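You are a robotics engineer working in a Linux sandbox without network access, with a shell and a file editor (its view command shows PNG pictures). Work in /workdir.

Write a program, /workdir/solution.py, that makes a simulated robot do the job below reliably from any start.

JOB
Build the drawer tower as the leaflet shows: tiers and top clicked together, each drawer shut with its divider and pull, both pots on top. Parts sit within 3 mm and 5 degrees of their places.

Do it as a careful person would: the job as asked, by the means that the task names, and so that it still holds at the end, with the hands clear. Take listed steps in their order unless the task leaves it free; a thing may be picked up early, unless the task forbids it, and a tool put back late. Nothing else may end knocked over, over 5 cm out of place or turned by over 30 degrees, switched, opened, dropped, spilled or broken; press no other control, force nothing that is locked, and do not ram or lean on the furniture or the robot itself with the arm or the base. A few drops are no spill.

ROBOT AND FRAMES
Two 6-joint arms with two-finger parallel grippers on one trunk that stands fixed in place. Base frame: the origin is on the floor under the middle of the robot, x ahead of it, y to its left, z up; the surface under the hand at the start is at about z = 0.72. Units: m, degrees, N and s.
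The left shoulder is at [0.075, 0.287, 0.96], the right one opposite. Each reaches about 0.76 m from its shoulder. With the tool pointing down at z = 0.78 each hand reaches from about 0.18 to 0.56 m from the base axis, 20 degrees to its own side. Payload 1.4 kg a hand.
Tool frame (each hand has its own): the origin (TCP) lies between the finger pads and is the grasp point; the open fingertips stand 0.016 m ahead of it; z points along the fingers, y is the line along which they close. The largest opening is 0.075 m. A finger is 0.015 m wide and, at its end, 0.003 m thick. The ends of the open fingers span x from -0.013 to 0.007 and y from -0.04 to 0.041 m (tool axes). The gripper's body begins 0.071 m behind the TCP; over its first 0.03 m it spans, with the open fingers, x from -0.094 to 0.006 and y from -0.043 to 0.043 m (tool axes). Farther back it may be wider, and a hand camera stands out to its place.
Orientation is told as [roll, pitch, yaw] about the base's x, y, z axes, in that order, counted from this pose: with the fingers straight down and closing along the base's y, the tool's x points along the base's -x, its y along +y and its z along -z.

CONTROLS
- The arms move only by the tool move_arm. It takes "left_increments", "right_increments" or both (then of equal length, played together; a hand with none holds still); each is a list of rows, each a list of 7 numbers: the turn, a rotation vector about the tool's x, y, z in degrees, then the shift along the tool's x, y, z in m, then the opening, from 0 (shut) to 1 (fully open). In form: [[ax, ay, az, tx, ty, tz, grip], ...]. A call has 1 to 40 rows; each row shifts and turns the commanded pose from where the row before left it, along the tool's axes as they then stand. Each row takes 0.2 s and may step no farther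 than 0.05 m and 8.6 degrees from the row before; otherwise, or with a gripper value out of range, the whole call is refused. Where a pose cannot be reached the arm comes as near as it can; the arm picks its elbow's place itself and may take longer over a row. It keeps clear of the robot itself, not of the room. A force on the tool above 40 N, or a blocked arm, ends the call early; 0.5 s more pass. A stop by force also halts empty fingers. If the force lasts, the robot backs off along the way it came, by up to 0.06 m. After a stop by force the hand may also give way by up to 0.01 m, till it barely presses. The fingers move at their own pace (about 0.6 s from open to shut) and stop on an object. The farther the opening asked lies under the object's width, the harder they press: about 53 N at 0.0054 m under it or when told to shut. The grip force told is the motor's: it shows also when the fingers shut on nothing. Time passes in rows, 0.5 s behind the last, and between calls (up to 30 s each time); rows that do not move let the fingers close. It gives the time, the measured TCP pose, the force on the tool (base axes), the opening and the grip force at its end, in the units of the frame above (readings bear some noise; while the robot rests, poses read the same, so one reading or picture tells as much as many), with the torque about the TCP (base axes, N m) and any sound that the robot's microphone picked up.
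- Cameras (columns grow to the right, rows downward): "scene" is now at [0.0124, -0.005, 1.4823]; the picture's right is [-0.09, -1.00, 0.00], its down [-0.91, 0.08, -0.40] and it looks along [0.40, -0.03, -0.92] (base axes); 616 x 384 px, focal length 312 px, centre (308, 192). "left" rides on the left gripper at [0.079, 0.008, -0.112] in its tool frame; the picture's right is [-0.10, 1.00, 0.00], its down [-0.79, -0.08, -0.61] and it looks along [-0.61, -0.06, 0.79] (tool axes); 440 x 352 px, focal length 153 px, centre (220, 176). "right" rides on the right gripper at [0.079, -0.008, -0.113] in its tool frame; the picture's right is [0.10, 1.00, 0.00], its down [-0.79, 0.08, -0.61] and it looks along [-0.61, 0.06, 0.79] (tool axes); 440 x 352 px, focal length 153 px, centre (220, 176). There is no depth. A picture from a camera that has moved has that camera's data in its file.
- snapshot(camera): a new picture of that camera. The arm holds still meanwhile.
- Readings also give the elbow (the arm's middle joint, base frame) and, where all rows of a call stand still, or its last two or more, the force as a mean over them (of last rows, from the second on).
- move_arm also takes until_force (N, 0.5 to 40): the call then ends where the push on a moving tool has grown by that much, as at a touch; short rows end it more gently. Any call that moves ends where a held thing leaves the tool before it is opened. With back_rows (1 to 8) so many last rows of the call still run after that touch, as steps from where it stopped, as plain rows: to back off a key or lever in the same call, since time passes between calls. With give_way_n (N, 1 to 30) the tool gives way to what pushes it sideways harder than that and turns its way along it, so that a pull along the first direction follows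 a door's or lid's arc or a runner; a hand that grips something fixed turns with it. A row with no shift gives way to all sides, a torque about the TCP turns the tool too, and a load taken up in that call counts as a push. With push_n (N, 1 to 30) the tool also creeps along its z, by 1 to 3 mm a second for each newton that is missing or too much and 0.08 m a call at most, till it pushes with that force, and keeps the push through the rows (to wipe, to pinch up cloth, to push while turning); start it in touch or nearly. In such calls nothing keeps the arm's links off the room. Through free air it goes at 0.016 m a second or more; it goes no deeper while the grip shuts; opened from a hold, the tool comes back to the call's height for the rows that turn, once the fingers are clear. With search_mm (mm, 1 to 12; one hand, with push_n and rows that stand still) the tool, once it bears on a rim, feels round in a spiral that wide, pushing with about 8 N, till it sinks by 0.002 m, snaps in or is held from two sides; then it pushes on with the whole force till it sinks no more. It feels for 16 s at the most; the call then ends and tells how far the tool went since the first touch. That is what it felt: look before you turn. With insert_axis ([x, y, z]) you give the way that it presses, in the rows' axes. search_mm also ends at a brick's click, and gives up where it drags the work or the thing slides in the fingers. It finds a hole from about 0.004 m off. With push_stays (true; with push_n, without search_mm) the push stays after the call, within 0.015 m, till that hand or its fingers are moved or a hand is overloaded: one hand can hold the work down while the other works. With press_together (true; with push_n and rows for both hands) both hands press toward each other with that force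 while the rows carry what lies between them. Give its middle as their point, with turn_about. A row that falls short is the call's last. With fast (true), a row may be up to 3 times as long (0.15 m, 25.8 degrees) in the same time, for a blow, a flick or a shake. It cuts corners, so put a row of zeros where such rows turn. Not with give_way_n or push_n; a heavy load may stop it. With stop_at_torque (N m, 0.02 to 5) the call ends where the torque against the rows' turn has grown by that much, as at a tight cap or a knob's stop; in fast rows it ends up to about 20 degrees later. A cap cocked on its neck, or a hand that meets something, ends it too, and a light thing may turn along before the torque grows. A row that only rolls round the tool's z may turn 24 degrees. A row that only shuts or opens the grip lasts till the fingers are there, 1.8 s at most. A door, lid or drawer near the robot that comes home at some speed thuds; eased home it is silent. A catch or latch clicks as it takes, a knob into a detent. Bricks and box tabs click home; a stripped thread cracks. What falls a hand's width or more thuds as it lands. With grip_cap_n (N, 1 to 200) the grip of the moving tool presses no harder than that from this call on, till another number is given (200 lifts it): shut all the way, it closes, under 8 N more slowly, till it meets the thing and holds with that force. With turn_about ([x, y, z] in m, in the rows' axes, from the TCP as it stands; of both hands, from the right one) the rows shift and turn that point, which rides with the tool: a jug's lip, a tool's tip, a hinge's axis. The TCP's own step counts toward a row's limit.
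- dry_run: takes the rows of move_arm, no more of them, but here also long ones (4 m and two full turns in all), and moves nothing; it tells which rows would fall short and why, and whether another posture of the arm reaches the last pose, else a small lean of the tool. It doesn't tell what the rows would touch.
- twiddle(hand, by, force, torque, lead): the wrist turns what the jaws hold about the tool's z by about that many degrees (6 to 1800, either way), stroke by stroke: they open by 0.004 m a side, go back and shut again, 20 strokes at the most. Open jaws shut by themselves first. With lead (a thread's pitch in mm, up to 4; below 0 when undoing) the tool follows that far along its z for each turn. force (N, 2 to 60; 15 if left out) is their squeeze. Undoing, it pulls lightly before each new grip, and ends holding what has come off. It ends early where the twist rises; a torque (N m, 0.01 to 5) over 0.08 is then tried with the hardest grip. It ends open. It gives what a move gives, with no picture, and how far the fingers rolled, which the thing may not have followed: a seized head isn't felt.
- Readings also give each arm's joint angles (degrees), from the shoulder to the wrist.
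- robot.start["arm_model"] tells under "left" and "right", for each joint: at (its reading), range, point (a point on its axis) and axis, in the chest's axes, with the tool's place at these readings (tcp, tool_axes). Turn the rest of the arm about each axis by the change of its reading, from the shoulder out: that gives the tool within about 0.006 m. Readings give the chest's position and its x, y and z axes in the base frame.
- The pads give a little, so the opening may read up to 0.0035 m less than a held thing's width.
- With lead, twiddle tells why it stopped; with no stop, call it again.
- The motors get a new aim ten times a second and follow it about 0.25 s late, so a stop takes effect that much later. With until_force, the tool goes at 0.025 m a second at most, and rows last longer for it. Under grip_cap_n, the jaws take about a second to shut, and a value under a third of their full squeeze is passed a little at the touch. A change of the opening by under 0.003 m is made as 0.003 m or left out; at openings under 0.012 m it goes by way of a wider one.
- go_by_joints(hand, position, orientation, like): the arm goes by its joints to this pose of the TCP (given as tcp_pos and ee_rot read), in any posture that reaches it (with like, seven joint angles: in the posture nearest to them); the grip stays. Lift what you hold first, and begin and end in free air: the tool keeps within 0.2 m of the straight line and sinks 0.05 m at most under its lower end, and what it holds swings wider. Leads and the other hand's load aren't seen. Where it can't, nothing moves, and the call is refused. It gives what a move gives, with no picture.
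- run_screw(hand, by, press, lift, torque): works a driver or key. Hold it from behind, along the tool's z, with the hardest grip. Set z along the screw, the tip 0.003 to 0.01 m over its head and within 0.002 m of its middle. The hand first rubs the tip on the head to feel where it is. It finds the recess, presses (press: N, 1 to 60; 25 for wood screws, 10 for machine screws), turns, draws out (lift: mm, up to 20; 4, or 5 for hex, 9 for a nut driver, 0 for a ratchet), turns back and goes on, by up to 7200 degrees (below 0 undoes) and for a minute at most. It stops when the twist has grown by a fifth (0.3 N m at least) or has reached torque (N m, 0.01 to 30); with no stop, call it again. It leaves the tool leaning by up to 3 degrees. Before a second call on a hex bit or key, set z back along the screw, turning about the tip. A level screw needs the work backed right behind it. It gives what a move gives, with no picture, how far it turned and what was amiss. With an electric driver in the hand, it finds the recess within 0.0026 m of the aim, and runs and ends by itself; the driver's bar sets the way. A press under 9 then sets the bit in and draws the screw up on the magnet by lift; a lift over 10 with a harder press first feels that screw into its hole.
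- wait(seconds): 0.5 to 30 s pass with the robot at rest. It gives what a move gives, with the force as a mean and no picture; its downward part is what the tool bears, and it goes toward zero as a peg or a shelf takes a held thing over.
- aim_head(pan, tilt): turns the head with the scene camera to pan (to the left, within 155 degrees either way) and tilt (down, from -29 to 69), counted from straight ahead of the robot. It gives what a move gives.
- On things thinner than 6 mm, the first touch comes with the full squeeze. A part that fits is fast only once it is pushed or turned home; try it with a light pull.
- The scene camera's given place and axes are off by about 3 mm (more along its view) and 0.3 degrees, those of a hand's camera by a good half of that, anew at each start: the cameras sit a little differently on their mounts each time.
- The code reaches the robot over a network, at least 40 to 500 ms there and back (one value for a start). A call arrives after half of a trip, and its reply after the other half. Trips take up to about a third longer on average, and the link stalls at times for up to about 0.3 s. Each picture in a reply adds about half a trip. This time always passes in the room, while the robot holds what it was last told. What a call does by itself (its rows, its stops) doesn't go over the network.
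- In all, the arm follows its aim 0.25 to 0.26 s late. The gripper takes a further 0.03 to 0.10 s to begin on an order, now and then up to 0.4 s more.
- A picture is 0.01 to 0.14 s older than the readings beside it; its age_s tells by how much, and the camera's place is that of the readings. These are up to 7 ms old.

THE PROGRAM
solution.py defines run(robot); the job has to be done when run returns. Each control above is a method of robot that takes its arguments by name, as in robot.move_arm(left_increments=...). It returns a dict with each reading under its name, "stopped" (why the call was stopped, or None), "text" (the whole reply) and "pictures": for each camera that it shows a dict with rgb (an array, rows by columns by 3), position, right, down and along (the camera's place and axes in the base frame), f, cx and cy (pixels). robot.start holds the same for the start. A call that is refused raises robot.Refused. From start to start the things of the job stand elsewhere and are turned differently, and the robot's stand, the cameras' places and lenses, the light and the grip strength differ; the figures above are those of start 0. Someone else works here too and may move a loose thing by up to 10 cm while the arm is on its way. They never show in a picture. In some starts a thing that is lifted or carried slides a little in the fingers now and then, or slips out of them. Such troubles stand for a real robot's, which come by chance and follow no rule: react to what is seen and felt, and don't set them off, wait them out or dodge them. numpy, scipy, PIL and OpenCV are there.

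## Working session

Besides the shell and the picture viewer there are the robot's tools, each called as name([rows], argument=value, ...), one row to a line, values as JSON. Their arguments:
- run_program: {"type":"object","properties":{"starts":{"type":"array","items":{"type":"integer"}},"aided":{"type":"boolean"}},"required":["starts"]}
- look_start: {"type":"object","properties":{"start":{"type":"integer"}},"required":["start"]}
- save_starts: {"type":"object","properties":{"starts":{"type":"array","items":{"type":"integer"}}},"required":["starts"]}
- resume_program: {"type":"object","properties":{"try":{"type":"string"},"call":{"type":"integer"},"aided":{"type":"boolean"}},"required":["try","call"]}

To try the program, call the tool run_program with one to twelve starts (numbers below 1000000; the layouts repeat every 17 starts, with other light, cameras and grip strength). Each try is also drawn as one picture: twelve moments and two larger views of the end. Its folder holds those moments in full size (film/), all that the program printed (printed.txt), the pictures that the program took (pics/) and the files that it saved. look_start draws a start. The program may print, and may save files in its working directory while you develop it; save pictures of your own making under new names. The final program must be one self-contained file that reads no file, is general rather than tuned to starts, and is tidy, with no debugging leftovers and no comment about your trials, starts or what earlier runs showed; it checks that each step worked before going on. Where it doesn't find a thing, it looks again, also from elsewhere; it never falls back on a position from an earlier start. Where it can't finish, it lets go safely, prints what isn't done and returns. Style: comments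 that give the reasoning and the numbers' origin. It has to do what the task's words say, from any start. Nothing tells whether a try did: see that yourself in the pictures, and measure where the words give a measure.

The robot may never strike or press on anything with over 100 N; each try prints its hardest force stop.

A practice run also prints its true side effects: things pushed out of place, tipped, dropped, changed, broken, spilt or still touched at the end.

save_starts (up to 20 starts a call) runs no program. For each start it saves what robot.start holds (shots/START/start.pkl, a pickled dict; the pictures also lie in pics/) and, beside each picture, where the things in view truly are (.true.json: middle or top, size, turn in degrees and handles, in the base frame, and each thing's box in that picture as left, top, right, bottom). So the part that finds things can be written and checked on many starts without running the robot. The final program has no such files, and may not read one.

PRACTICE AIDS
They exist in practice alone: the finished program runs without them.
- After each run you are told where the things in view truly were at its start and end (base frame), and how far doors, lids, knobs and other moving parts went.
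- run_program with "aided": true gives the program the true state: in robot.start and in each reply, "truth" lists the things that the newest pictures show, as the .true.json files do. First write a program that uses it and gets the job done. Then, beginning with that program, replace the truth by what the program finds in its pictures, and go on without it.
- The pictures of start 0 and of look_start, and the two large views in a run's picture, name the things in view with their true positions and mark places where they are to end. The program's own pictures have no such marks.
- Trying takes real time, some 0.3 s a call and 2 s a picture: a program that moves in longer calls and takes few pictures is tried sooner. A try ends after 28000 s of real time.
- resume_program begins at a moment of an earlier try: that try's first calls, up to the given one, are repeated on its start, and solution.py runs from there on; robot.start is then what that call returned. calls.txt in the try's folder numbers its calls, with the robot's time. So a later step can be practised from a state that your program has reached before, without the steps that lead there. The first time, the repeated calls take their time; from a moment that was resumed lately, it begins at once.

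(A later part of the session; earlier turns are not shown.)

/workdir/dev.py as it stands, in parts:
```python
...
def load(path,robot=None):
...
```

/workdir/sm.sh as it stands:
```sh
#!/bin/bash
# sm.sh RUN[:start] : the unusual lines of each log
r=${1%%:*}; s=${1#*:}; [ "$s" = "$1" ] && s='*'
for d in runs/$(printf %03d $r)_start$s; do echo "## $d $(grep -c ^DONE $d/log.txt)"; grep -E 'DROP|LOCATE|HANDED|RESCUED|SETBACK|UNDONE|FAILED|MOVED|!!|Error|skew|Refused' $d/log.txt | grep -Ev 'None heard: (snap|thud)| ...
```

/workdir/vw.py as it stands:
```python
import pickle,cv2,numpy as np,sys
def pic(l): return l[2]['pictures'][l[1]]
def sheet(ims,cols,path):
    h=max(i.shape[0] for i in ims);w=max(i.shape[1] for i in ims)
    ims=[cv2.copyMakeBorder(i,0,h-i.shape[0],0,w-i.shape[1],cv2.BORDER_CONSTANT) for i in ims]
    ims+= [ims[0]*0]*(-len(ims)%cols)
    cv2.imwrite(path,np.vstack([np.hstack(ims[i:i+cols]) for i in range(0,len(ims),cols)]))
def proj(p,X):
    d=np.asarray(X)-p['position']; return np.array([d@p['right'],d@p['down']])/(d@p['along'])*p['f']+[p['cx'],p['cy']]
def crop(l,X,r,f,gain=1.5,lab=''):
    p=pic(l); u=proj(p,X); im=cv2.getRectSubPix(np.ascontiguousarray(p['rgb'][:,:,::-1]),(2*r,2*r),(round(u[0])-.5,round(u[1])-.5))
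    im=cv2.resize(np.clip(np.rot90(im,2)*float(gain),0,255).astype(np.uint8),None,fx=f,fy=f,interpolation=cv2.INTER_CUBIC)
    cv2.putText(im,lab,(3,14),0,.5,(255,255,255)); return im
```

run_program(starts=[320,321,322,323,324,325,326,327,328,329,330,331], aided=true)

```text
start 320: the program ran to its end; ended at 733 s after 396 calls; force stops 0; side effects: none; picture: runs/052_start320/film.png
truly, at the start (base frame, m): drawer tier middle [0.486, 0.076, 0.751], turned -91.0 degrees; drawer pull middle [0.299, -0.144, 0.736], turned 5.0 degrees; small drawer middle [0.335, 0.26, 0.743], turned -95.0 degrees; drawer divider middle [0.534, -0.225, 0.741], turned -91.0 degrees; drawer pull middle [0.358, -0.213, 0.736], turned -6.0 degrees; small drawer middle [0.338, -0.033, 0.743], turned 23.0 degrees; drawer divider middle [0.482, -0.224, 0.741], turned -91.0 degrees; drawer divider middle [0.43, -0.223, 0.741], turned -91.0 degrees; drawer pull middle [0.241, -0.025, 0.736], turned 124.0 degrees; small drawer middle [0.322, 0.468, 0.743], turned -38.0 degrees; pen cup middle [0.269, -0.257, 0.756], turned 100.0 degrees; clip pot middle [0.334, 0.16, 0.743], turned -37.0 degrees; drawer tier middle [0.529, 0.4, 0.751], turned -62.0 degrees; drawer tier middle [0.53, 0.218, 0.751], turned 96.0 degrees; top tray middle [0.505, -0.072, 0.736], turned 95.0 degrees; work board middle [0.416, 0.078, 0.727], turned -91.0 degrees
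truly, at the end (base frame, m): drawer tier middle [0.342, -0.017, 0.751], turned -45.0 degrees; drawer pull middle [0.295, -0.065, 0.802], turned -45.0 degrees; small drawer middle [0.341, -0.019, 0.75], turned -45.0 degrees; drawer pull middle [0.295, -0.065, 0.846], turned -45.0 degrees; small drawer middle [0.341, -0.019, 0.795], turned -45.0 degrees; drawer pull middle [0.295, -0.065, 0.757], turned -45.0 degrees; small drawer middle [0.341, -0.019, 0.839], turned -45.0 degrees; pen cup middle [0.347, 0.016, 0.898], turned 54.0 degrees; clip pot middle [0.336, -0.051, 0.885], turned -135.0 degrees; drawer tier middle [0.342, -0.017, 0.795], turned -45.0 degrees; drawer tier middle [0.342, -0.017, 0.839], turned -45.0 degrees; top tray middle [0.342, -0.017, 0.869], turned -45.0 degrees

start 321: the program ran to its end; ended at 723 s after 389 calls; force stops 0; side effects: none; picture: runs/052_start321/film.png
truly, at the start (base frame, m): drawer tier middle [0.582, -0.079, 0.751], turned -90.0 degrees; drawer pull middle [0.462, -0.305, 0.736], turned -103.0 degrees; small drawer middle [0.386, 0.065, 0.743], turned 98.0 degrees; drawer divider middle [0.637, -0.378, 0.741], turned -90.0 degrees; drawer pull middle [0.359, -0.337, 0.736], turned 10.0 degrees; small drawer middle [0.421, -0.133, 0.743], turned 83.0 degrees; drawer divider middle [0.585, -0.379, 0.741], turned -90.0 degrees; drawer divider middle [0.533, -0.379, 0.741], turned -90.0 degrees; drawer pull middle [0.355, -0.383, 0.736], turned -113.0 degrees; small drawer middle [0.395, 0.205, 0.743], turned 8.0 degrees; pen cup middle [0.449, -0.233, 0.756], turned -5.0 degrees; clip pot middle [0.417, -0.024, 0.743], turned -78.0 degrees; drawer tier middle [0.582, 0.297, 0.751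], turned -66.0 degrees; drawer tier middle [0.573, 0.047, 0.751], turned -98.0 degrees; top tray middle [0.577, -0.254, 0.736], turned 173.0 degrees; work board middle [0.512, -0.079, 0.727], turned -90.0 degrees
truly, at the end (base frame, m): drawer tier middle [0.422, -0.074, 0.751], turned -46.0 degrees; drawer pull middle [0.374, -0.12, 0.757], turned -46.0 degrees; small drawer middle [0.421, -0.075, 0.75], turned -46.0 degrees; drawer divider middle [0.43, -0.067, 0.84], turned -46.0 degrees; drawer pull middle [0.375, -0.121, 0.802], turned -46.0 degrees; small drawer middle [0.422, -0.076, 0.839], turned -46.0 degrees; drawer pull middle [0.375, -0.121, 0.846], turned -46.0 degrees; small drawer middle [0.422, -0.075, 0.795], turned -46.0 degrees; pen cup middle [0.429, -0.041, 0.898], turned -10.0 degrees; clip pot middle [0.416, -0.108, 0.885], turned -46.0 degrees; drawer tier middle [0.422, -0.074, 0.795], turned -46.0 degrees; drawer tier middle [0.422, -0.074, 0.839], turned -46.0 degrees; top tray middle [0.422, -0.074, 0.869], turned -46.0 degrees

start 322: the program ran to its end; ended at 851 s after 471 calls; force stops 0; side effects: none; picture: runs/052_start322/film.png
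truly, at the start (base frame, m): drawer tier middle [0.428, 0.101, 0.751], turned -89.0 degrees; drawer pull middle [0.189, -0.072, 0.736], turned 118.0 degrees; small drawer middle [0.271, 0.279, 0.743], turned -93.0 degrees; drawer divider middle [0.487, -0.199, 0.741], turned -89.0 degrees; drawer pull middle [0.295, -0.188, 0.736], turned 59.0 degrees; small drawer middle [0.293, 0.026, 0.743], turned -180.0 degrees; drawer divider middle [0.435, -0.199, 0.741], turned -89.0 degrees; drawer divider middle [0.383, -0.2, 0.741], turned -89.0 degrees; drawer pull middle [0.232, -0.193, 0.736], turned 163.0 degrees; small drawer middle [0.223, 0.395, 0.743], turned -97.0 degrees; pen cup middle [0.307, -0.112, 0.756], turned -103.0 degrees; clip pot middle [0.306, 0.141, 0.743], turned 140.0 degrees; drawer tier middle [0.465, 0.443, 0.751], turned -35.0 degrees; drawer tier middle [0.441, 0.256, 0.751], turned -85.0 degrees; top tray middle [0.493, -0.031, 0.736], turned -74.0 degrees; work board middle [0.358, 0.1, 0.727], turned -89.0 degrees
truly, at the end (base frame, m): drawer tier middle [0.325, -0.025, 0.751], turned -46.0 degrees; drawer pull middle [0.276, -0.071, 0.846], turned -46.0 degrees; small drawer middle [0.324, -0.026, 0.795], turned -46.0 degrees; drawer pull middle [0.276, -0.07, 0.757], turned -46.0 degrees; small drawer middle [0.324, -0.026, 0.75], turned -46.0 degrees; drawer pull middle [0.277, -0.071, 0.802], turned -46.0 degrees; small drawer middle [0.324, -0.026, 0.839], turned -46.0 degrees; pen cup middle [0.332, 0.009, 0.898], turned 75.0 degrees; clip pot middle [0.319, -0.059, 0.885], turned 134.0 degrees; drawer tier middle [0.325, -0.025, 0.795], turned -46.0 degrees; drawer tier middle [0.325, -0.025, 0.839], turned -46.0 degrees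; top tray middle [0.325, -0.025, 0.869], turned -46.0 degrees; work board middle [0.358, 0.1, 0.727], turned -89.0 degrees

start 323: the program ran to its end; ended at 702 s after 404 calls; force stops 0; side effects: none; picture: runs/052_start323/film.png
truly, at the start (base frame, m): drawer tier middle [0.399, -0.083, 0.751], turned -9.0 degrees; drawer pull middle [0.336, -0.334, 0.736], turned -94.0 degrees; small drawer middle [0.229, 0.146, 0.743], turned 134.0 degrees; drawer divider middle [0.48, -0.366, 0.741], turned -90.0 degrees; drawer pull middle [0.273, -0.417, 0.736], turned 90.0 degrees; small drawer middle [0.251, -0.12, 0.743], turned -86.0 degrees; drawer divider middle [0.428, -0.366, 0.741], turned -90.0 degrees; drawer divider middle [0.376, -0.366, 0.741], turned -90.0 degrees; drawer pull middle [0.208, -0.275, 0.736], turned 106.0 degrees; small drawer middle [0.246, 0.327, 0.743], turned -35.0 degrees; pen cup middle [0.204, -0.377, 0.756], turned -73.0 degrees; clip pot middle [0.286, -0.001, 0.743], turned 94.0 degrees; drawer tier middle [0.467, 0.332, 0.751], turned 136.0 degrees; drawer tier middle [0.479, 0.089, 0.751], turned -70.0 degrees; top tray middle [0.449, -0.24, 0.736], turned -74.0 degrees; work board middle [0.356, -0.066, 0.727], turned -90.0 degrees
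truly, at the end (base frame, m): drawer tier middle [0.343, -0.026, 0.751], turned -46.0 degrees; drawer pull middle [0.295, -0.073, 0.802], turned -46.0 degrees; small drawer middle [0.342, -0.027, 0.795], turned -46.0 degrees; drawer pull middle [0.295, -0.073, 0.846], turned -46.0 degrees; small drawer middle [0.341, -0.028, 0.75], turned -46.0 degrees; drawer pull middle [0.295, -0.073, 0.757], turned -46.0 degrees; small drawer middle [0.342, -0.028, 0.839], turned -46.0 degrees; pen cup middle [0.349, 0.007, 0.898], turned 106.0 degrees; clip pot middle [0.337, -0.06, 0.885], turned 134.0 degrees; drawer tier middle [0.343, -0.026, 0.795], turned -46.0 degrees; drawer tier middle [0.343, -0.026, 0.839], turned -46.0 degrees; top tray middle [0.343, -0.026, 0.869], turned -46.0 degrees

start 324: the program ran to its end; ended at 897 s after 474 calls; force stops 0; side effects: none; picture: runs/052_start324/film.png
truly, at the start (base frame, m): drawer tier middle [0.428, -0.024, 0.751], turned -89.0 degrees; drawer pull middle [0.296, -0.273, 0.736], turned 97.0 degrees; small drawer middle [0.311, 0.165, 0.743], turned 35.0 degrees; drawer divider middle [0.491, -0.323, 0.741], turned -89.0 degrees; drawer pull middle [0.199, -0.228, 0.736], turned -104.0 degrees; small drawer middle [0.255, -0.084, 0.743], turned -85.0 degrees; drawer divider middle [0.439, -0.324, 0.741], turned -89.0 degrees; drawer divider middle [0.387, -0.325, 0.741], turned -89.0 degrees; drawer pull middle [0.308, -0.373, 0.736], turned 168.0 degrees; small drawer middle [0.226, 0.316, 0.743], turned 169.0 degrees; pen cup middle [0.286, -0.184, 0.756], turned -69.0 degrees; clip pot middle [0.31, 0.048, 0.743], turned 12.0 degrees; drawer tier middle [0.466, 0.338, 0.751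], turned 29.0 degrees; drawer tier middle [0.492, 0.112, 0.751], turned 84.0 degrees; top tray middle [0.486, -0.184, 0.736], turned 37.0 degrees; work board middle [0.358, -0.026, 0.727], turned -89.0 degrees
truly, at the end (base frame, m): drawer tier middle [0.355, -0.044, 0.751], turned -45.0 degrees; drawer pull middle [0.308, -0.092, 0.757], turned -45.0 degrees; small drawer middle [0.354, -0.046, 0.795], turned -45.0 degrees; drawer pull middle [0.307, -0.092, 0.802], turned -45.0 degrees; small drawer middle [0.354, -0.046, 0.75], turned -45.0 degrees; drawer pull middle [0.307, -0.091, 0.846], turned -45.0 degrees; small drawer middle [0.353, -0.045, 0.839], turned -45.0 degrees; pen cup middle [0.361, -0.011, 0.898], turned -69.0 degrees; clip pot middle [0.35, -0.078, 0.885], turned 136.0 degrees; drawer tier middle [0.355, -0.044, 0.795], turned -45.0 degrees; drawer tier middle [0.355, -0.044, 0.839], turned -45.0 degrees; top tray middle [0.355, -0.044, 0.869], turned -45.0 degrees

start 325: the program ran to its end; ended at 832 s after 404 calls; force stops 0; side effects: none; picture: runs/052_start325/film.png
truly, at the start (base frame, m): drawer tier middle [0.522, 0.004, 0.751], turned -91.0 degrees; drawer pull middle [0.339, -0.223, 0.736], turned -103.0 degrees; small drawer middle [0.336, 0.172, 0.743], turned -139.0 degrees; drawer divider middle [0.571, -0.297, 0.741], turned -91.0 degrees; drawer pull middle [0.291, -0.215, 0.736], turned -63.0 degrees; small drawer middle [0.346, -0.047, 0.743], turned -87.0 degrees; drawer divider middle [0.519, -0.296, 0.741], turned -91.0 degrees; drawer divider middle [0.467, -0.295, 0.741], turned -91.0 degrees; drawer pull middle [0.32, -0.308, 0.736], turned 21.0 degrees; small drawer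 middle [0.336, 0.401, 0.743], turned 151.0 degrees; pen cup middle [0.404, -0.189, 0.756], turned -79.0 degrees; clip pot middle [0.358, 0.063, 0.743], turned -79.0 degrees; drawer tier middle [0.573, 0.354, 0.751], turned -96.0 degrees; drawer tier middle [0.497, 0.149, 0.751], turned 83.0 degrees; top tray middle [0.531, -0.137, 0.736], turned -81.0 degrees; work board middle [0.452, 0.006, 0.727], turned -91.0 degrees
truly, at the end (base frame, m): drawer tier middle [0.361, -0.05, 0.751], turned -45.0 degrees; drawer pull middle [0.313, -0.098, 0.757], turned -45.0 degrees; small drawer middle [0.359, -0.052, 0.75], turned -45.0 degrees; drawer pull middle [0.314, -0.098, 0.802], turned -44.0 degrees; small drawer middle [0.36, -0.052, 0.795], turned -44.0 degrees; drawer pull middle [0.313, -0.097, 0.846], turned -44.0 degrees; small drawer middle [0.359, -0.051, 0.839], turned -44.0 degrees; pen cup middle [0.366, -0.017, 0.898], turned -78.0 degrees; clip pot middle [0.356, -0.084, 0.885], turned -44.0 degrees; drawer tier middle [0.361, -0.05, 0.795], turned -44.0 degrees; drawer tier middle [0.361, -0.05, 0.839], turned -44.0 degrees; top tray middle [0.361, -0.05, 0.869], turned -44.0 degrees

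start 326: the program ran to its end; ended at 735 s after 449 calls; force stops 0; side effects: none; picture: runs/052_start326/film.png
truly, at the start (base frame, m): drawer tier middle [0.48, -0.08, 0.751], turned -90.0 degrees; drawer pull middle [0.297, -0.324, 0.736], turned -65.0 degrees; small drawer middle [0.296, 0.156, 0.743], turned -134.0 degrees; drawer divider middle [0.535, -0.38, 0.741], turned -90.0 degrees; drawer pull middle [0.286, -0.411, 0.736], turned -28.0 degrees; small drawer middle [0.305, -0.135, 0.743], turned -86.0 degrees; drawer divider middle [0.483, -0.38, 0.741], turned -90.0 degrees; drawer divider middle [0.431, -0.38, 0.741], turned -90.0 degrees; drawer pull middle [0.377, -0.267, 0.736], turned 31.0 degrees; small drawer middle [0.302, 0.328, 0.743], turned 159.0 degrees; pen cup middle [0.247, -0.253, 0.756], turned 140.0 degrees; clip pot middle [0.358, -0.037, 0.743], turned 63.0 degrees; drawer tier middle [0.534, 0.246, 0.751], turned -152.0 degrees; drawer tier middle [0.495, 0.075, 0.751], turned -86.0 degrees; top tray middle [0.545, -0.22, 0.736], turned -111.0 degrees; work board middle [0.41, -0.08, 0.727], turned -90.0 degrees
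truly, at the end (base frame, m): drawer tier middle [0.344, -0.028, 0.751], turned -43.0 degrees; drawer pull middle [0.299, -0.077, 0.802], turned -43.0 degrees; small drawer middle [0.344, -0.029, 0.795], turned -43.0 degrees; drawer divider middle [0.352, -0.02, 0.84], turned 137.0 degrees; drawer pull middle [0.299, -0.077, 0.846], turned -42.0 degrees; small drawer middle [0.343, -0.029, 0.75], turned -43.0 degrees; drawer pull middle [0.299, -0.077, 0.757], turned -43.0 degrees; small drawer middle [0.344, -0.029, 0.839], turned -42.0 degrees; pen cup middle [0.348, 0.007, 0.898], turned 97.0 degrees; clip pot middle [0.34, -0.062, 0.885], turned 138.0 degrees; drawer tier middle [0.344, -0.028, 0.795], turned -43.0 degrees; drawer tier middle [0.344, -0.028, 0.839], turned -42.0 degrees; top tray middle [0.344, -0.028, 0.869], turned -42.0 degrees

start 327: the program ran to its end; ended at 762 s after 441 calls; force stops 0; side effects: none; picture: runs/052_start327/film.png
truly, at the start (base frame, m): drawer tier middle [0.514, 0.084, 0.751], turned 82.0 degrees; drawer pull middle [0.333, -0.235, 0.736], turned -79.0 degrees; small drawer middle [0.304, 0.229, 0.743], turned -102.0 degrees; drawer divider middle [0.527, -0.222, 0.741], turned -91.0 degrees; drawer pull middle [0.256, -0.254, 0.736], turned -51.0 degrees; small drawer middle [0.303, 0.029, 0.743], turned -87.0 degrees; drawer divider middle [0.475, -0.221, 0.741], turned -91.0 degrees; drawer divider middle [0.423, -0.219, 0.741], turned -91.0 degrees; drawer pull middle [0.239, -0.055, 0.736], turned -156.0 degrees; small drawer middle [0.346, 0.452, 0.743], turned -41.0 degrees; pen cup middle [0.372, -0.131, 0.756], turned -66.0 degrees; clip pot middle [0.299, 0.131, 0.743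], turned 88.0 degrees; drawer tier middle [0.542, 0.411, 0.751], turned -177.0 degrees; drawer tier middle [0.498, 0.234, 0.751], turned -87.0 degrees; top tray middle [0.5, -0.044, 0.736], turned -95.0 degrees; work board middle [0.409, 0.081, 0.727], turned -91.0 degrees
truly, at the end (base frame, m): drawer tier middle [0.347, -0.008, 0.751], turned -45.0 degrees; drawer pull middle [0.299, -0.055, 0.802], turned -45.0 degrees; small drawer middle [0.346, -0.009, 0.75], turned -45.0 degrees; drawer pull middle [0.3, -0.055, 0.846], turned -45.0 degrees; small drawer middle [0.346, -0.009, 0.795], turned -45.0 degrees; drawer pull middle [0.299, -0.054, 0.757], turned -45.0 degrees; small drawer middle [0.346, -0.01, 0.839], turned -45.0 degrees; pen cup middle [0.353, 0.026, 0.898], turned -112.0 degrees; clip pot middle [0.341, -0.041, 0.885], turned 135.0 degrees; drawer tier middle [0.347, -0.008, 0.795], turned -45.0 degrees; drawer tier middle [0.347, -0.008, 0.839], turned -45.0 degrees; top tray middle [0.347, -0.008, 0.869], turned -45.0 degrees

start 328: the program ran to its end; ended at 726 s after 375 calls; force stops 0; side effects: none; picture: runs/052_start328/film.png
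truly, at the start (base frame, m): drawer tier middle [0.431, 0.018, 0.751], turned 14.0 degrees; drawer pull middle [0.313, -0.175, 0.736], turned 175.0 degrees; small drawer middle [0.254, 0.242, 0.743], turned -9.0 degrees; drawer divider middle [0.484, -0.274, 0.741], turned -92.0 degrees; drawer pull middle [0.306, -0.29, 0.736], turned -107.0 degrees; small drawer middle [0.263, -0.021, 0.743], turned -88.0 degrees; drawer divider middle [0.432, -0.272, 0.741], turned -92.0 degrees; drawer divider middle [0.38, -0.27, 0.741], turned -92.0 degrees; drawer pull middle [0.264, -0.266, 0.736], turned -2.0 degrees; small drawer middle [0.287, 0.398, 0.743], turned 63.0 degrees; pen cup middle [0.218, -0.164, 0.756], turned -148.0 degrees; clip pot middle [0.291, 0.125, 0.743], turned 93.0 degrees; drawer tier middle [0.463, 0.406, 0.751], turned 16.0 degrees; drawer tier middle [0.46, 0.182, 0.751], turned -88.0 degrees; top tray middle [0.449, -0.132, 0.736], turned -96.0 degrees; work board middle [0.37, 0.031, 0.727], turned -92.0 degrees
truly, at the end (base frame, m): drawer tier middle [0.344, -0.017, 0.751], turned -45.0 degrees; drawer pull middle [0.296, -0.064, 0.757], turned -45.0 degrees; small drawer middle [0.342, -0.018, 0.75], turned -45.0 degrees; drawer divider middle [0.352, -0.01, 0.84], turned 135.0 degrees; drawer pull middle [0.297, -0.065, 0.846], turned -45.0 degrees; small drawer middle [0.343, -0.018, 0.795], turned -45.0 degrees; drawer pull middle [0.296, -0.064, 0.802], turned -45.0 degrees; small drawer middle [0.343, -0.019, 0.839], turned -45.0 degrees; pen cup middle [0.349, 0.017, 0.898], turned 32.0 degrees; clip pot middle [0.338, -0.051, 0.885], turned -135.0 degrees; drawer tier middle [0.344, -0.017, 0.795], turned -45.0 degrees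; drawer tier middle [0.344, -0.017, 0.839], turned -45.0 degrees; top tray middle [0.344, -0.017, 0.869], turned -45.0 degrees

start 329: the program ran to its end; ended at 828 s after 366 calls; force stops 0; side effects: none; picture: runs/052_start329/film.png
truly, at the start (base frame, m): drawer tier middle [0.483, -0.01, 0.751], turned -90.0 degrees; drawer pull middle [0.275, -0.36, 0.736], turned 34.0 degrees; small drawer middle [0.327, 0.169, 0.743], turned -94.0 degrees; drawer divider middle [0.541, -0.31, 0.741], turned -90.0 degrees; drawer pull middle [0.348, -0.187, 0.736], turned -57.0 degrees; small drawer middle [0.309, -0.067, 0.743], turned -86.0 degrees; drawer divider middle [0.489, -0.31, 0.741], turned -90.0 degrees; drawer divider middle [0.437, -0.31, 0.741], turned -90.0 degrees; drawer pull middle [0.354, -0.318, 0.736], turned -67.0 degrees; small drawer middle [0.314, 0.366, 0.743], turned -71.0 degrees; pen cup middle [0.364, -0.249, 0.756], turned 17.0 degrees; clip pot middle [0.301, 0.055, 0.743], turned 100.0 degrees; drawer tier middle [0.502, 0.317, 0.751], turned 28.0 degrees; drawer tier middle [0.494, 0.111, 0.751], turned -94.0 degrees; top tray middle [0.53, -0.147, 0.736], turned -173.0 degrees; work board middle [0.413, -0.011, 0.727], turned -90.0 degrees
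truly, at the end (base frame, m): drawer tier middle [0.352, -0.031, 0.751], turned -45.0 degrees; drawer pull middle [0.305, -0.078, 0.846], turned -45.0 degrees; small drawer middle [0.351, -0.032, 0.75], turned -45.0 degrees; drawer pull middle [0.305, -0.078, 0.757], turned -45.0 degrees; small drawer middle [0.351, -0.032, 0.795], turned -45.0 degrees; drawer pull middle [0.305, -0.078, 0.802], turned -45.0 degrees; small drawer middle [0.351, -0.032, 0.839], turned -45.0 degrees; pen cup middle [0.358, 0.003, 0.898], turned 18.0 degrees; clip pot middle [0.346, -0.064, 0.885], turned -45.0 degrees; drawer tier middle [0.352, -0.031, 0.795], turned -45.0 degrees; drawer tier middle [0.352, -0.031, 0.839], turned -45.0 degrees; top tray middle [0.352, -0.031, 0.869], turned -45.0 degrees

start 330: the program ran to its end; ended at 911 s after 409 calls; force stops 0; side effects: none; picture: runs/052_start330/film.png
truly, at the start (base frame, m): drawer tier middle [0.43, 0.02, 0.751], turned -90.0 degrees; drawer pull middle [0.322, -0.204, 0.736], turned 60.0 degrees; small drawer middle [0.275, 0.2, 0.743], turned -94.0 degrees; drawer divider middle [0.485, -0.28, 0.741], turned -90.0 degrees; drawer pull middle [0.292, -0.256, 0.736], turned -81.0 degrees; small drawer middle [0.271, -0.016, 0.743], turned 34.0 degrees; drawer divider middle [0.433, -0.28, 0.741], turned -90.0 degrees; drawer divider middle [0.381, -0.28, 0.741], turned -90.0 degrees; drawer pull middle [0.186, -0.317, 0.736], turned -33.0 degrees; small drawer middle [0.222, 0.399, 0.743], turned -4.0 degrees; pen cup middle [0.215, -0.197, 0.756], turned 2.0 degrees; clip pot middle [0.257, 0.106, 0.743], turned -82.0 degrees; drawer tier middle [0.453, 0.426, 0.751], turned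 103.0 degrees; drawer tier middle [0.468, 0.179, 0.751], turned -109.0 degrees; top tray middle [0.463, -0.112, 0.736], turned 98.0 degrees; work board middle [0.36, 0.02, 0.727], turned -90.0 degrees
truly, at the end (base frame, m): drawer tier middle [0.346, -0.02, 0.751], turned -45.0 degrees; drawer pull middle [0.298, -0.067, 0.757], turned -45.0 degrees; small drawer middle [0.345, -0.021, 0.75], turned -45.0 degrees; drawer pull middle [0.299, -0.067, 0.802], turned -45.0 degrees; small drawer middle [0.345, -0.021, 0.795], turned -45.0 degrees; drawer pull middle [0.298, -0.066, 0.846], turned -46.0 degrees; small drawer middle [0.344, -0.021, 0.839], turned -46.0 degrees; pen cup middle [0.352, 0.015, 0.898], turned -44.0 degrees; clip pot middle [0.34, -0.054, 0.885], turned -46.0 degrees; drawer tier middle [0.346, -0.02, 0.795], turned -45.0 degrees; drawer tier middle [0.346, -0.02, 0.839], turned -45.0 degrees; top tray middle [0.346, -0.02, 0.869], turned -45.0 degrees

start 331: the program ran to its end; ended at 770 s after 360 calls; force stops 0; side effects: none; picture: runs/052_start331/film.png
truly, at the start (base frame, m): drawer tier middle [0.535, -0.092, 0.751], turned 95.0 degrees; drawer pull middle [0.298, -0.208, 0.736], turned 115.0 degrees; small drawer middle [0.325, 0.1, 0.743], turned -94.0 degrees; drawer divider middle [0.535, -0.38, 0.741], turned -90.0 degrees; drawer pull middle [0.3, -0.382, 0.736], turned 63.0 degrees; small drawer middle [0.296, -0.044, 0.743], turned -1.0 degrees; drawer divider middle [0.483, -0.38, 0.741], turned -90.0 degrees; drawer divider middle [0.431, -0.38, 0.741], turned -90.0 degrees; drawer pull middle [0.291, -0.284, 0.736], turned 38.0 degrees; small drawer middle [0.349, 0.287,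 0.743], turned 56.0 degrees; pen cup middle [0.389, -0.244, 0.756], turned -2.0 degrees; clip pot middle [0.408, -0.025, 0.743], turned -64.0 degrees; drawer tier middle [0.519, 0.324, 0.751], turned 139.0 degrees; drawer tier middle [0.509, 0.129, 0.751], turned 161.0 degrees; top tray middle [0.54, -0.24, 0.736], turned -15.0 degrees; work board middle [0.41, -0.08, 0.727], turned -90.0 degrees
truly, at the end (base frame, m): drawer tier middle [0.345, -0.039, 0.751], turned -46.0 degrees; drawer pull middle [0.297, -0.086, 0.757], turned -46.0 degrees; small drawer middle [0.344, -0.041, 0.75], turned -46.0 degrees; drawer divider middle [0.353, -0.032, 0.84], turned 135.0 degrees; drawer pull middle [0.298, -0.087, 0.846], turned -45.0 degrees; small drawer middle [0.344, -0.041, 0.839], turned -45.0 degrees; drawer pull middle [0.297, -0.086, 0.802], turned -46.0 degrees; small drawer middle [0.344, -0.041, 0.795], turned -46.0 degrees; pen cup middle [0.351, -0.005, 0.898], turned -2.0 degrees; clip pot middle [0.34, -0.073, 0.885], turned -45.0 degrees; drawer tier middle [0.345, -0.039, 0.795], turned -46.0 degrees; drawer tier middle [0.345, -0.039, 0.839], turned -45.0 degrees; top tray middle [0.345, -0.039, 0.869], turned -46.0 degrees
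```

```bash
cd /workdir && ./sm.sh 52 150 2 14
```

```text
## runs/052_start320 1
 insert clip_pot 1 FAILED [ 1. 0.6 4. -0.3 -5.9 0.3] true [0.5 0.4 3.5 0. ] tilt 9
## runs/052_start321 1
SETBACK n=44 the arm was stopped on its way [set_base, clear_away, put_down, travel_to, travel, go]
 MOVED [pen_cup]
 grasp divider right skew [14. 0.] [ 8. 0. 33.] x [-1. 0. 0.] w 1.9 n=292
## runs/052_start322 1
 insert pink 1 FAILED [ 5. 1. 7.3 0.2 -0.8 0.1] true [4.9 0.8 7. 0. ] tilt 1
 insert pink -1 FAILED [ 3.6 -0.6 7.6 0.1 -1. -0.1] true [2.8 0. 7. 0. ] tilt 1
!! [385 t=686 move_arm] stopped in row 5 (left hand): the held thing left the tool; the commanded pose is now the measured one stopped in row 5 (left 
 LOCATE n=397 top_tray views 4 found True fallen False tilt 0 true tilt 4 z 8 err [-4. 2. 2.]
## runs/052_start323 1
 insert pull 1 FAILED [-1.1 0.4 17.4 0.1 0.3 -0.3] true [ 1.4 -0.2 18.2 0. ] tilt 1
 insert clip_pot 1 FAILED [ 2.6 0.2 4. -0.2 -4.3 0.1] true [1.7 0.1 5.5 0. ] tilt 6
## runs/052_start324 1
 MOVED [drawer]
 grasp pull right skew [ 0. -14.] [ 0. 15. 21.] x [ 0. -0.9 0.5] w 29.9 n=188
 grasp clip_pot left skew [ 0. 14.] [ 0. 11. 32.] x [ 0. 0.7 -0.7] w 39.8 n=373
 insert clip_pot 1 FAILED [-2. -0.4 7.1 -0.1 -0.9 -0.4] true [0.5 0.4 5.5 3. ] tilt 2
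 insert clip_pot -1 FAILED [-0.7 0.8 4.6 -0.1 -0.7 0.1] true [0.5 0.4 3.5 3. ] tilt 3
 insert clip_pot 2 FAILED [-1.6 -0.2 5.3 -0. -0.5 -0.4] true [-0.2 1.1 4.5 3. ] tilt 2
 insert clip_pot -2 FAILED [ 6.7 -0.4 6.9 -0.3 -1.4 -0.1] true [7.6 0.4 6.5 3. ] tilt 3
 insert clip_pot 1 FAILED [-1. -0.3 6.3 0. -0.3 0.1] true [0.5 0.4 5.5 3. ] tilt 2
 LOCATE n=425 clip_pot views 4 found True fallen False tilt 0 true tilt 0 z 17 err [-2. 3. 0.]
SETBACK n=425 the clip pot would not go in [build_in]
## runs/052_start325 1
 insert pull 1 FAILED [ 0.8 0.1 18.1 -0.1 0.5 -0.4] true [ 3.1 -0.2 19.2 -1. ] tilt 1
 insert pull -1 FAILED [-2.2 -3.1 18.4 -0.8 -0.1 0.1] true [ 0. -3. 20.2 0. ] tilt 1
 insert drawer 1 FAILED [ 1.7 -6. 36.4 -2.1 1.3 -0.4] true [ 2.7 -5.6 36.8 0. ] tilt 1
 grasp top_tray right skew [14. 0.] [-24. -60. 27.] x [-1. 0. 0.] w 2.3 n=328
## runs/052_start326 1
 insert pull 1 FAILED [ 0.6 -2.2 18.2 -0.2 0.4 0.3] true [-0.2 -3. 20.2 0. ] tilt 1
 insert pull 1 FAILED [ 0.4 -2.3 18.4 -0.9 0.6 0.5] true [-0.2 -3. 20.2 0. ] tilt 1
 insert pull 2 FAILED [-2.9 2.7 18. 0.3 0. -2. ] true [-5. 2.8 19.2 -3. ] tilt 0
 insert pull 2 FAILED [-3. 2.6 18.2 0.3 0.2 -2.1] true [-3.7 2.1 19.2 -3. ] tilt 1
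 insert pull 1 FAILED [ 0.1 -1.1 18.3 -0.2 0.7 0.1] true [-1.2 -2.4 20.2 -1. ] tilt 1
SETBACK n=130 the pull would not go in [build_in]
 insert pull 1 FAILED [ 3.7 1. 18.5 0.5 0.1 -0.4] true [ 3.3 0.2 19.2 -1. ] tilt 1
## runs/052_start327 1
 insert pink 1 FAILED [ 3.4 1.5 6.6 0.2 -0.4 -0.4] true [ 2.8 2.8 7. -1. ] tilt 1
 insert pink -1 FAILED [ 1. 1. 6.7 0.4 -0.2 0. ] true [ 2.1 6.4 7. -1. ] tilt 1
 insert pink 2 FAILED [ 0.2 17.3 6.8 0.9 -0.6 2.7] true [ 4.2 15.6 7. -2. ] tilt 1
 insert pink -2 FAILED [ 2. -5.4 4.7 -0.3 -0.7 -1.5] true [ 4.9 -3.5 6. -5. ] tilt 1
 insert pink 1 FAILED [-1.2 2.4 6.5 0.4 -0.2 0.9] true [ 4.9 10.6 7. -4. ] tilt 0
SETBACK n=194 the pink tier would not go in [build_in]
## runs/052_start328 1
 insert pull 1 FAILED [-0.8 -3.7 18.2 0.2 0.3 -0.4] true [ 0.7 -5.1 19.2 -1. ] tilt 1
## runs/052_start329 1
 insert pull 1 FAILED [ 0.8 -0. 19.1 0.1 0.7 -0.8] true [ 1.4 -1.6 19.2 -1. ] tilt 1
 insert drawer 1 FAILED [ 3.7 -4.8 34.1 -1.5 -0.9 -0.2] true [ 2.1 -4.9 36.8 0. ] tilt 1
 grasp clip_pot left skew [ 0. 14.] [-4. 0. 33.] x [1. 0. 0.3] w 39.9 n=325
## runs/052_start330 1
 insert pull 1 FAILED [-0.6 -1.8 19.4 -0.1 0.9 -0.1] true [ 0. -3. 19.2 0. ] tilt 1
## runs/052_start331 1
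 insert pull 1 FAILED [ 2.5 -0.4 18.2 0.6 0.3 -0.6] true [ 3.5 -0.9 19.2 -1. ] tilt 1
```

```bash
cd /workdir && sed -n '/STEP pink/,/built pink/p' runs/052_start327/log.txt | cut -c1-200 | head -70; echo; grep -B8 -A6 'SETBACK' runs/052_start321/log.txt | cut -c1-220; cat so.py
```

```text
STEP pink_tier [0.538 0.409] n=144
  look 147 0.1s drawer:161/0.99/0.96
 grasp pink_tier left  [ 48. -12.  35.] x [0. 1. 0.] w 8.3 n=150
  look 153 0.4s top_tray:91/0.95/0.97 drawer:150/0.97/0.96 pink_tier:104/0.88/0.89 purple_tier:93/0.99/0.99 drawer:57/0.89/0.90 JUMP pink_tier [-3.9  0.5  2.9 -0.3 -5.5 -0.5]
  look 156 0.5s top_tray:98/0.92/0.97 drawer:129/0.93/0.93 pink_tier:104/0.92/0.95 LOST:purple_tier LOST:drawer
  look 159 0.5s top_tray:98/0.95/0.96 drawer:128/0.98/0.97 pink_tier:104/0.94/0.97 LOST:purple_tier LOST:drawer
 insert pink_tier 1 FAILED [ 3.4  1.5  6.6  0.2 -0.4 -0.4] true [ 2.8  2.8  7.  -1. ] tilt 1
  look 162 0.2s top_tray:96/0.79/0.74 drawer:131/0.98/0.94 pink_tier:104/0.97/0.98 purple_tier:14/0.86/0.86 LOST:drawer JUMP purple_tier [ 3.8  0.8  0.  -0.  -0.  -0.9]
  look 166 0.2s top_tray:101/0.84/0.93 drawer:128/0.97/0.95 pink_tier:104/0.97/0.98 LOST:purple_tier LOST:drawer
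 insert pink_tier -1 FAILED [ 1.   1.   6.7  0.4 -0.2  0. ] true [ 2.1  6.4  7.  -1. ] tilt 1
  look 169 0.2s top_tray:99/0.84/0.84 drawer:130/0.96/0.90 pink_tier:104/0.99/0.98 purple_tier:13/0.92/0.93 LOST:drawer JUMP purple_tier [ 3.2  3.1 -0.  -0.  -0.  -0.7]
  look 173 0.2s top_tray:105/0.00/0.09 drawer:126/0.02/0.02 pink_tier:104/0.94/0.97 purple_tier:8/0.88/0.82 drawer:12/0.83/0.85 JUMP purple_tier [-5.6 -7.   0.   0.   0.  -2.5]
 insert pink_tier 2 FAILED [ 0.2 17.3  6.8  0.9 -0.6  2.7] true [ 4.2 15.6  7.  -2. ] tilt 1
  look 176 0.3s top_tray:93/0.94/0.97 drawer:152/0.95/0.93 pink_tier:104/0.97/0.98 LOST:purple_tier LOST:drawer JUMP purple_tier [-2.7 -3.5  0.  -0.   0.  -0.4]
  look 179 0.2s top_tray:91/0.51/0.60 drawer:152/0.91/0.84 pink_tier:104/0.98/0.99 purple_tier:28/0.89/0.86 LOST:drawer JUMP purple_tier [ 3.   3.1  0.  -0.   0.   1.5]
 insert pink_tier -2 FAILED [ 2.  -5.4  4.7 -0.3 -0.7 -1.5] true [ 4.9 -3.5  6.  -5. ] tilt 1
  look 182 0.2s top_tray:94/0.59/0.64 drawer:141/0.96/0.90 pink_tier:104/0.98/0.99 purple_tier:24/0.79/0.79 LOST:drawer JUMP purple_tier [ 4.4  4.3 -0.  -0.   0.  -0.6]
  look 185 0.2s top_tray:97/0.85/0.67 drawer:137/0.93/0.75 pink_tier:104/0.99/0.98 purple_tier:8/1.00/1.00 LOST:drawer JUMP purple_tier [ 2.7 -0.4  0.   0.  -0.  -1. ]
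 insert pink_tier 1 FAILED [-1.2  2.4  6.5  0.4 -0.2  0.9] true [ 4.9 10.6  7.  -4. ] tilt 0
 put_down pink_tier [0.329 0.256]
  look 188 0.1s drawer:93/0.99/0.99 teal_tier:23/1.00/1.00 top_tray:112/0.88/0.95 pink_tier:104/0.91/0.95
  look 191 0.1s drawer:60/1.00/0.99 teal_tier:30/0.97/0.96 top_tray:103/0.88/0.95 pink_tier:104/0.89/0.94
  look 194 0.2s drawer:156/1.00/0.98 teal_tier:61/0.98/0.96 drawer:13/0.77/0.53 pink_tier:114/1.00/1.00
SETBACK n=194 the pink tier would not go in ['advance', 'build_in']
== checkpoint b194 call 194 t=348 real 567
Setback: the pink tier would not go in
STEP pink_tier [0.328 0.257] n=198
  look 200 0.1s drawer:45/1.00/0.98 purple_tier:156/0.92/0.95 drawer:37/1.00/0.99 teal_tier:79/0.95/0.97 pink_tier:179/0.99/0.99
 grasp pink_tier left  [-48.  26.  36.] x [ 0.   1.  -0.3] w 8.5 n=203
  look 206 0.3s drawer:105/0.93/0.94 pink_tier:148/0.99/0.98 purple_tier:145/0.98/0.99 drawer:73/0.99/0.96
  look 209 0.1s top_tray:48/0.96/0.96 drawer:130/0.98/0.94 pink_tier:147/1.00/0.98 purple_tier:64/1.00/0.98 LOST:drawer
  look 212 0.3s drawer:128/0.94/0.93 pink_tier:147/1.00/0.99 purple_tier:62/1.00/0.97 LOST:drawer
 insert pink_tier 1 OK [ 0.6 -0.4  0.8 -0.3 -0.4  0.3] true [0. 0. 1. 0.] tilt 0
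  look 215 0.1s top_tray:72/0.97/0.98 drawer:148/0.95/0.92 purple_tier:61/1.00/1.00 pink_tier:180/0.99/0.99
 built pink_tier [ 0.1 -0.   0.8 -0.1  0.   0. ] true [0. 0. 1. 0.] tilt 0

 grasp drawer right  [-41. -24.  35.] x [0. 1. 0.] w 2.1 n=29
 put_down drawer [ 0.388 -0.478]
  look 32 0.1s top_tray:146/0.95/0.85 drawer:120/0.81/0.89
  look 35 0.1s top_tray:123/0.79/0.80 drawer:120/0.78/0.88
  look 38 0.3s top_tray:144/0.94/0.85 drawer:143/0.94/0.78
  look 40 0.3s purple_tier:65/1.00/0.98 drawer:29/1.00/0.85 drawer:1/1.00/1.00
 grasp clip_pot right  [ 0.  0. 32.] x [ 0. -1.  0.] w 39.3 n=42
 put_down clip_pot [ 0.363 -0.253]
SETBACK n=44 the arm was stopped on its way ['advance', 'set_base', 'clear_away', 'put_down', 'travel_to', 'travel', 'go']
== checkpoint b44 call 44 t=120 real 226
Setback: the arm was stopped on its way
 MOVED ['pen_cup']
 survey n=49 1 wanted; not met: []
 put_down clip_pot [ 0.438 -0.378]
  look 51 0.1s drawer:74/0.99/0.98 top_tray:107/0.82/0.88 purple_tier:54/0.80/0.75 clip_pot:82/1.00/0.95
import cv2,glob,sys
from vw import sheet
# so.py run n1,n2.. [cols] [scale] [x0 y0 x1 y1]
run=glob.glob('/workdir/runs/%03d_*'%int(sys.argv[1]))
run=[r for r in run if '_start' in r]; a=sys.argv
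if ':' in a[2]: st,a[2]=a[2].split(':'); run=[r for r in run if r.endswith('start'+st)]
ns=[int(n) for n in a[2].split(',')]; cols=int(a[3]) if len(a)>3 else 2; sc=float(a[4]) if len(a)>4 else .8
ims=[]
for n in ns:
    im=cv2.imread(run[0]+'/ov/%04d.jpg'%n)
    if len(a)>5: x0,y0,x1,y1=map(int,a[5:9]); im=im[y0:y1,x0:x1]
    im=cv2.resize(im,None,fx=sc,fy=sc,interpolation=cv2.INTER_AREA if sc<1 else cv2.INTER_CUBIC); cv2.putText(im,str(n),(3,14),0,.5,(0,255,255)); ims.append(im)
sheet(ims,cols,'/workdir/v/a.png')
```

```bash
cd /workdir && python3 so.py 52 327:153,156,159,162,166,173 3 0.5; python3 - <<'E'
import pickle,numpy as np
np.set_printoptions(precision=4,suppress=True,linewidth=200)
c=pickle.load(open('/workdir/runs/052_start321/calls.pkl','rb'))
for n,name,kw,r in c[41:47]:
    print(n,name,{k:(len(v) if isinstance(v,list) else v) for k,v in kw.items()},r.get('stopped'),r.get('right_tcp_pos'),r.get('right_ee_rot'),r.get('right_joint angles'),r.get('right_wrist_force'),r.get('clock'))
E
```

```text
42 move_arm {'right_increments': 1, 'grip_cap_n': 200} None [0.4153, -0.0206, 0.76] [-1.2, -0.3, 100.3] [43.0, 56.5, 0.0, 72.0, 50.3, 90.4, -57.2] [-2.4, -2.0, 1.4] 114.0
43 move_arm {'right_increments': 4} None [0.4154, -0.0193, 0.7898] [-1.1, -0.1, 100.6] [43.2, 53.9, 0.0, 69.7, 55.4, 90.5, -57.4] [-4.1, -4.7, -1.2] 115.5
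44 move_arm {'right_increments': 18} None [0.3628, -0.2544, 0.8135] [-0.6, -1.8, -1.7] [7.7, 25.7, 0.0, 112.5, 40.1, 90.9, 9.4] [-2.3, -0.9, 20.5] 119.9
45 move_arm {'right_increments': 6} None [0.3605, -0.2538, 0.8404] [-0.7, -1.3, -1.8] [7.8, 22.7, 0.0, 110.0, 46.1, 91.0, 9.6] [-1.0, 0.4, -1.6] 121.8
46 go_by_joints {'hand': 'right', 'position': 3, 'orientation': 3, 'like': 7} None [0.361, -0.254, 0.8407] [-0.7, -1.3, -1.8] [7.8, 22.7, 0.0, 109.9, 46.2, 90.9, 9.6] [0.6, 0.4, -0.8] 122.8
47 move_arm {'right_increments': 8} None [0.2479, -0.4251, 0.9994] [-2.2, -0.3, -1.3] [-27.4, -2.8, 0.0, 102.9, 78.7, 91.8, -26.1] [-0.1, 1.1, -2.2] 125.1
```

View /workdir/v/a.png

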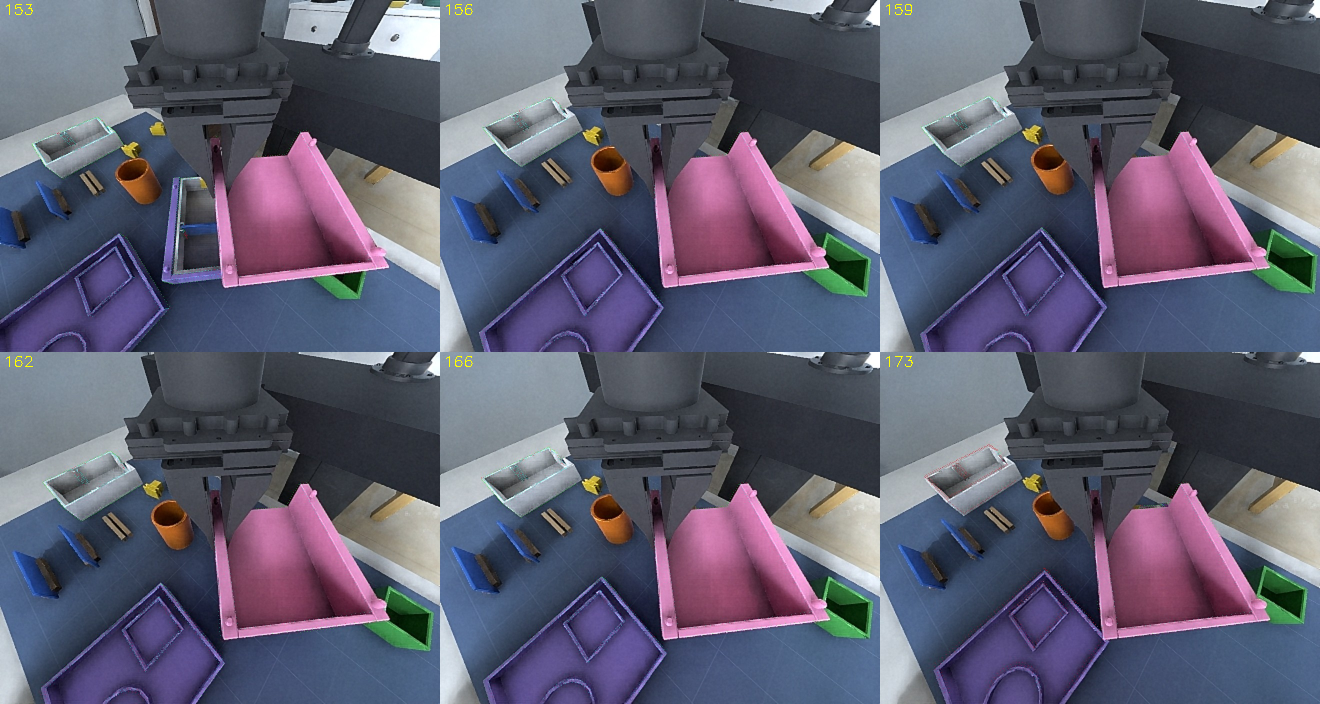

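```bash
cd /workdir && python3 - <<'E'
import re,glob,collections
J=collections.defaultdict(list); A=collections.defaultdict(list)
for f in sorted(glob.glob('runs/05[2]_start*/log.txt')+glob.glob('runs/04[0-6]_start*/log.txt')):
    for l in open(f):
        if l.startswith('  look'):
            seen=re.findall(r'(\w+):(\d+)/([\d.]+)/',l)
            for n,c,s in seen: A[re.sub(r'\w+_tier','tier',n)].append(int(c))
            for n in re.findall(r'JUMP (\w+)',l):
                c=[int(c) for m,c,s in seen if m==n]
                J[re.sub(r'\w+_tier','tier',n)].append(max(c) if c else -1)
import numpy as np
for k in A: print(k,len(A[k]),np.percentile(A[k],[1,5,10,25,50]),'jumps',len(J[k]),sorted(J[k])[:25])
E
grep -h -B3 'MOVED' runs/0{3[5-9],4[0-6],52}_start*/log.txt | grep -E 'MOVED' | sort | uniq -c; ls -d runs/0{3[5-9],4[0-6],52}_start*/log.txt | wc -l
```

```text
drawer 4664 [10. 23. 31. 59. 80.] jumps 11 [45, 69, 110, 119, 120, 123, 126, 130, 130, 133, 134]
top_tray 2282 [ 6. 13. 21. 48. 93.] jumps 3 [108, 108, 124]
tier 7789 [ 3. 15. 34. 53. 80.] jumps 62 [-1, -1, -1, -1, -1, -1, -1, 8, 8, 13, 14, 24, 28, 52, 61, 64, 64, 65, 68, 104, 105, 121, 121, 123, 124]
pull 1055 [49. 56. 61. 68. 76.] jumps 13 [54, 65, 66, 78, 78, 78, 79, 80, 94, 122, 122, 122, 123]
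divider 624 [28. 36. 50. 54. 66.] jumps 5 [56, 56, 81, 104, 148]
clip_pot 214 [46. 56. 58. 66. 82.] jumps 17 [58, 60, 60, 61, 64, 65, 66, 76, 76, 78, 78, 78, 78, 78, 78, 80, 111]
pen_cup 145 [32.6 54.  54.  55.  57. ] jumps 2 [55, 57]
      1  MOVED ['divider']
      2  MOVED ['drawer']
      3  MOVED ['pen_cup']
      1  MOVED ['pull']
      1  MOVED ['teal_tier', 'drawer']
      2  MOVED ['teal_tier']
69
```

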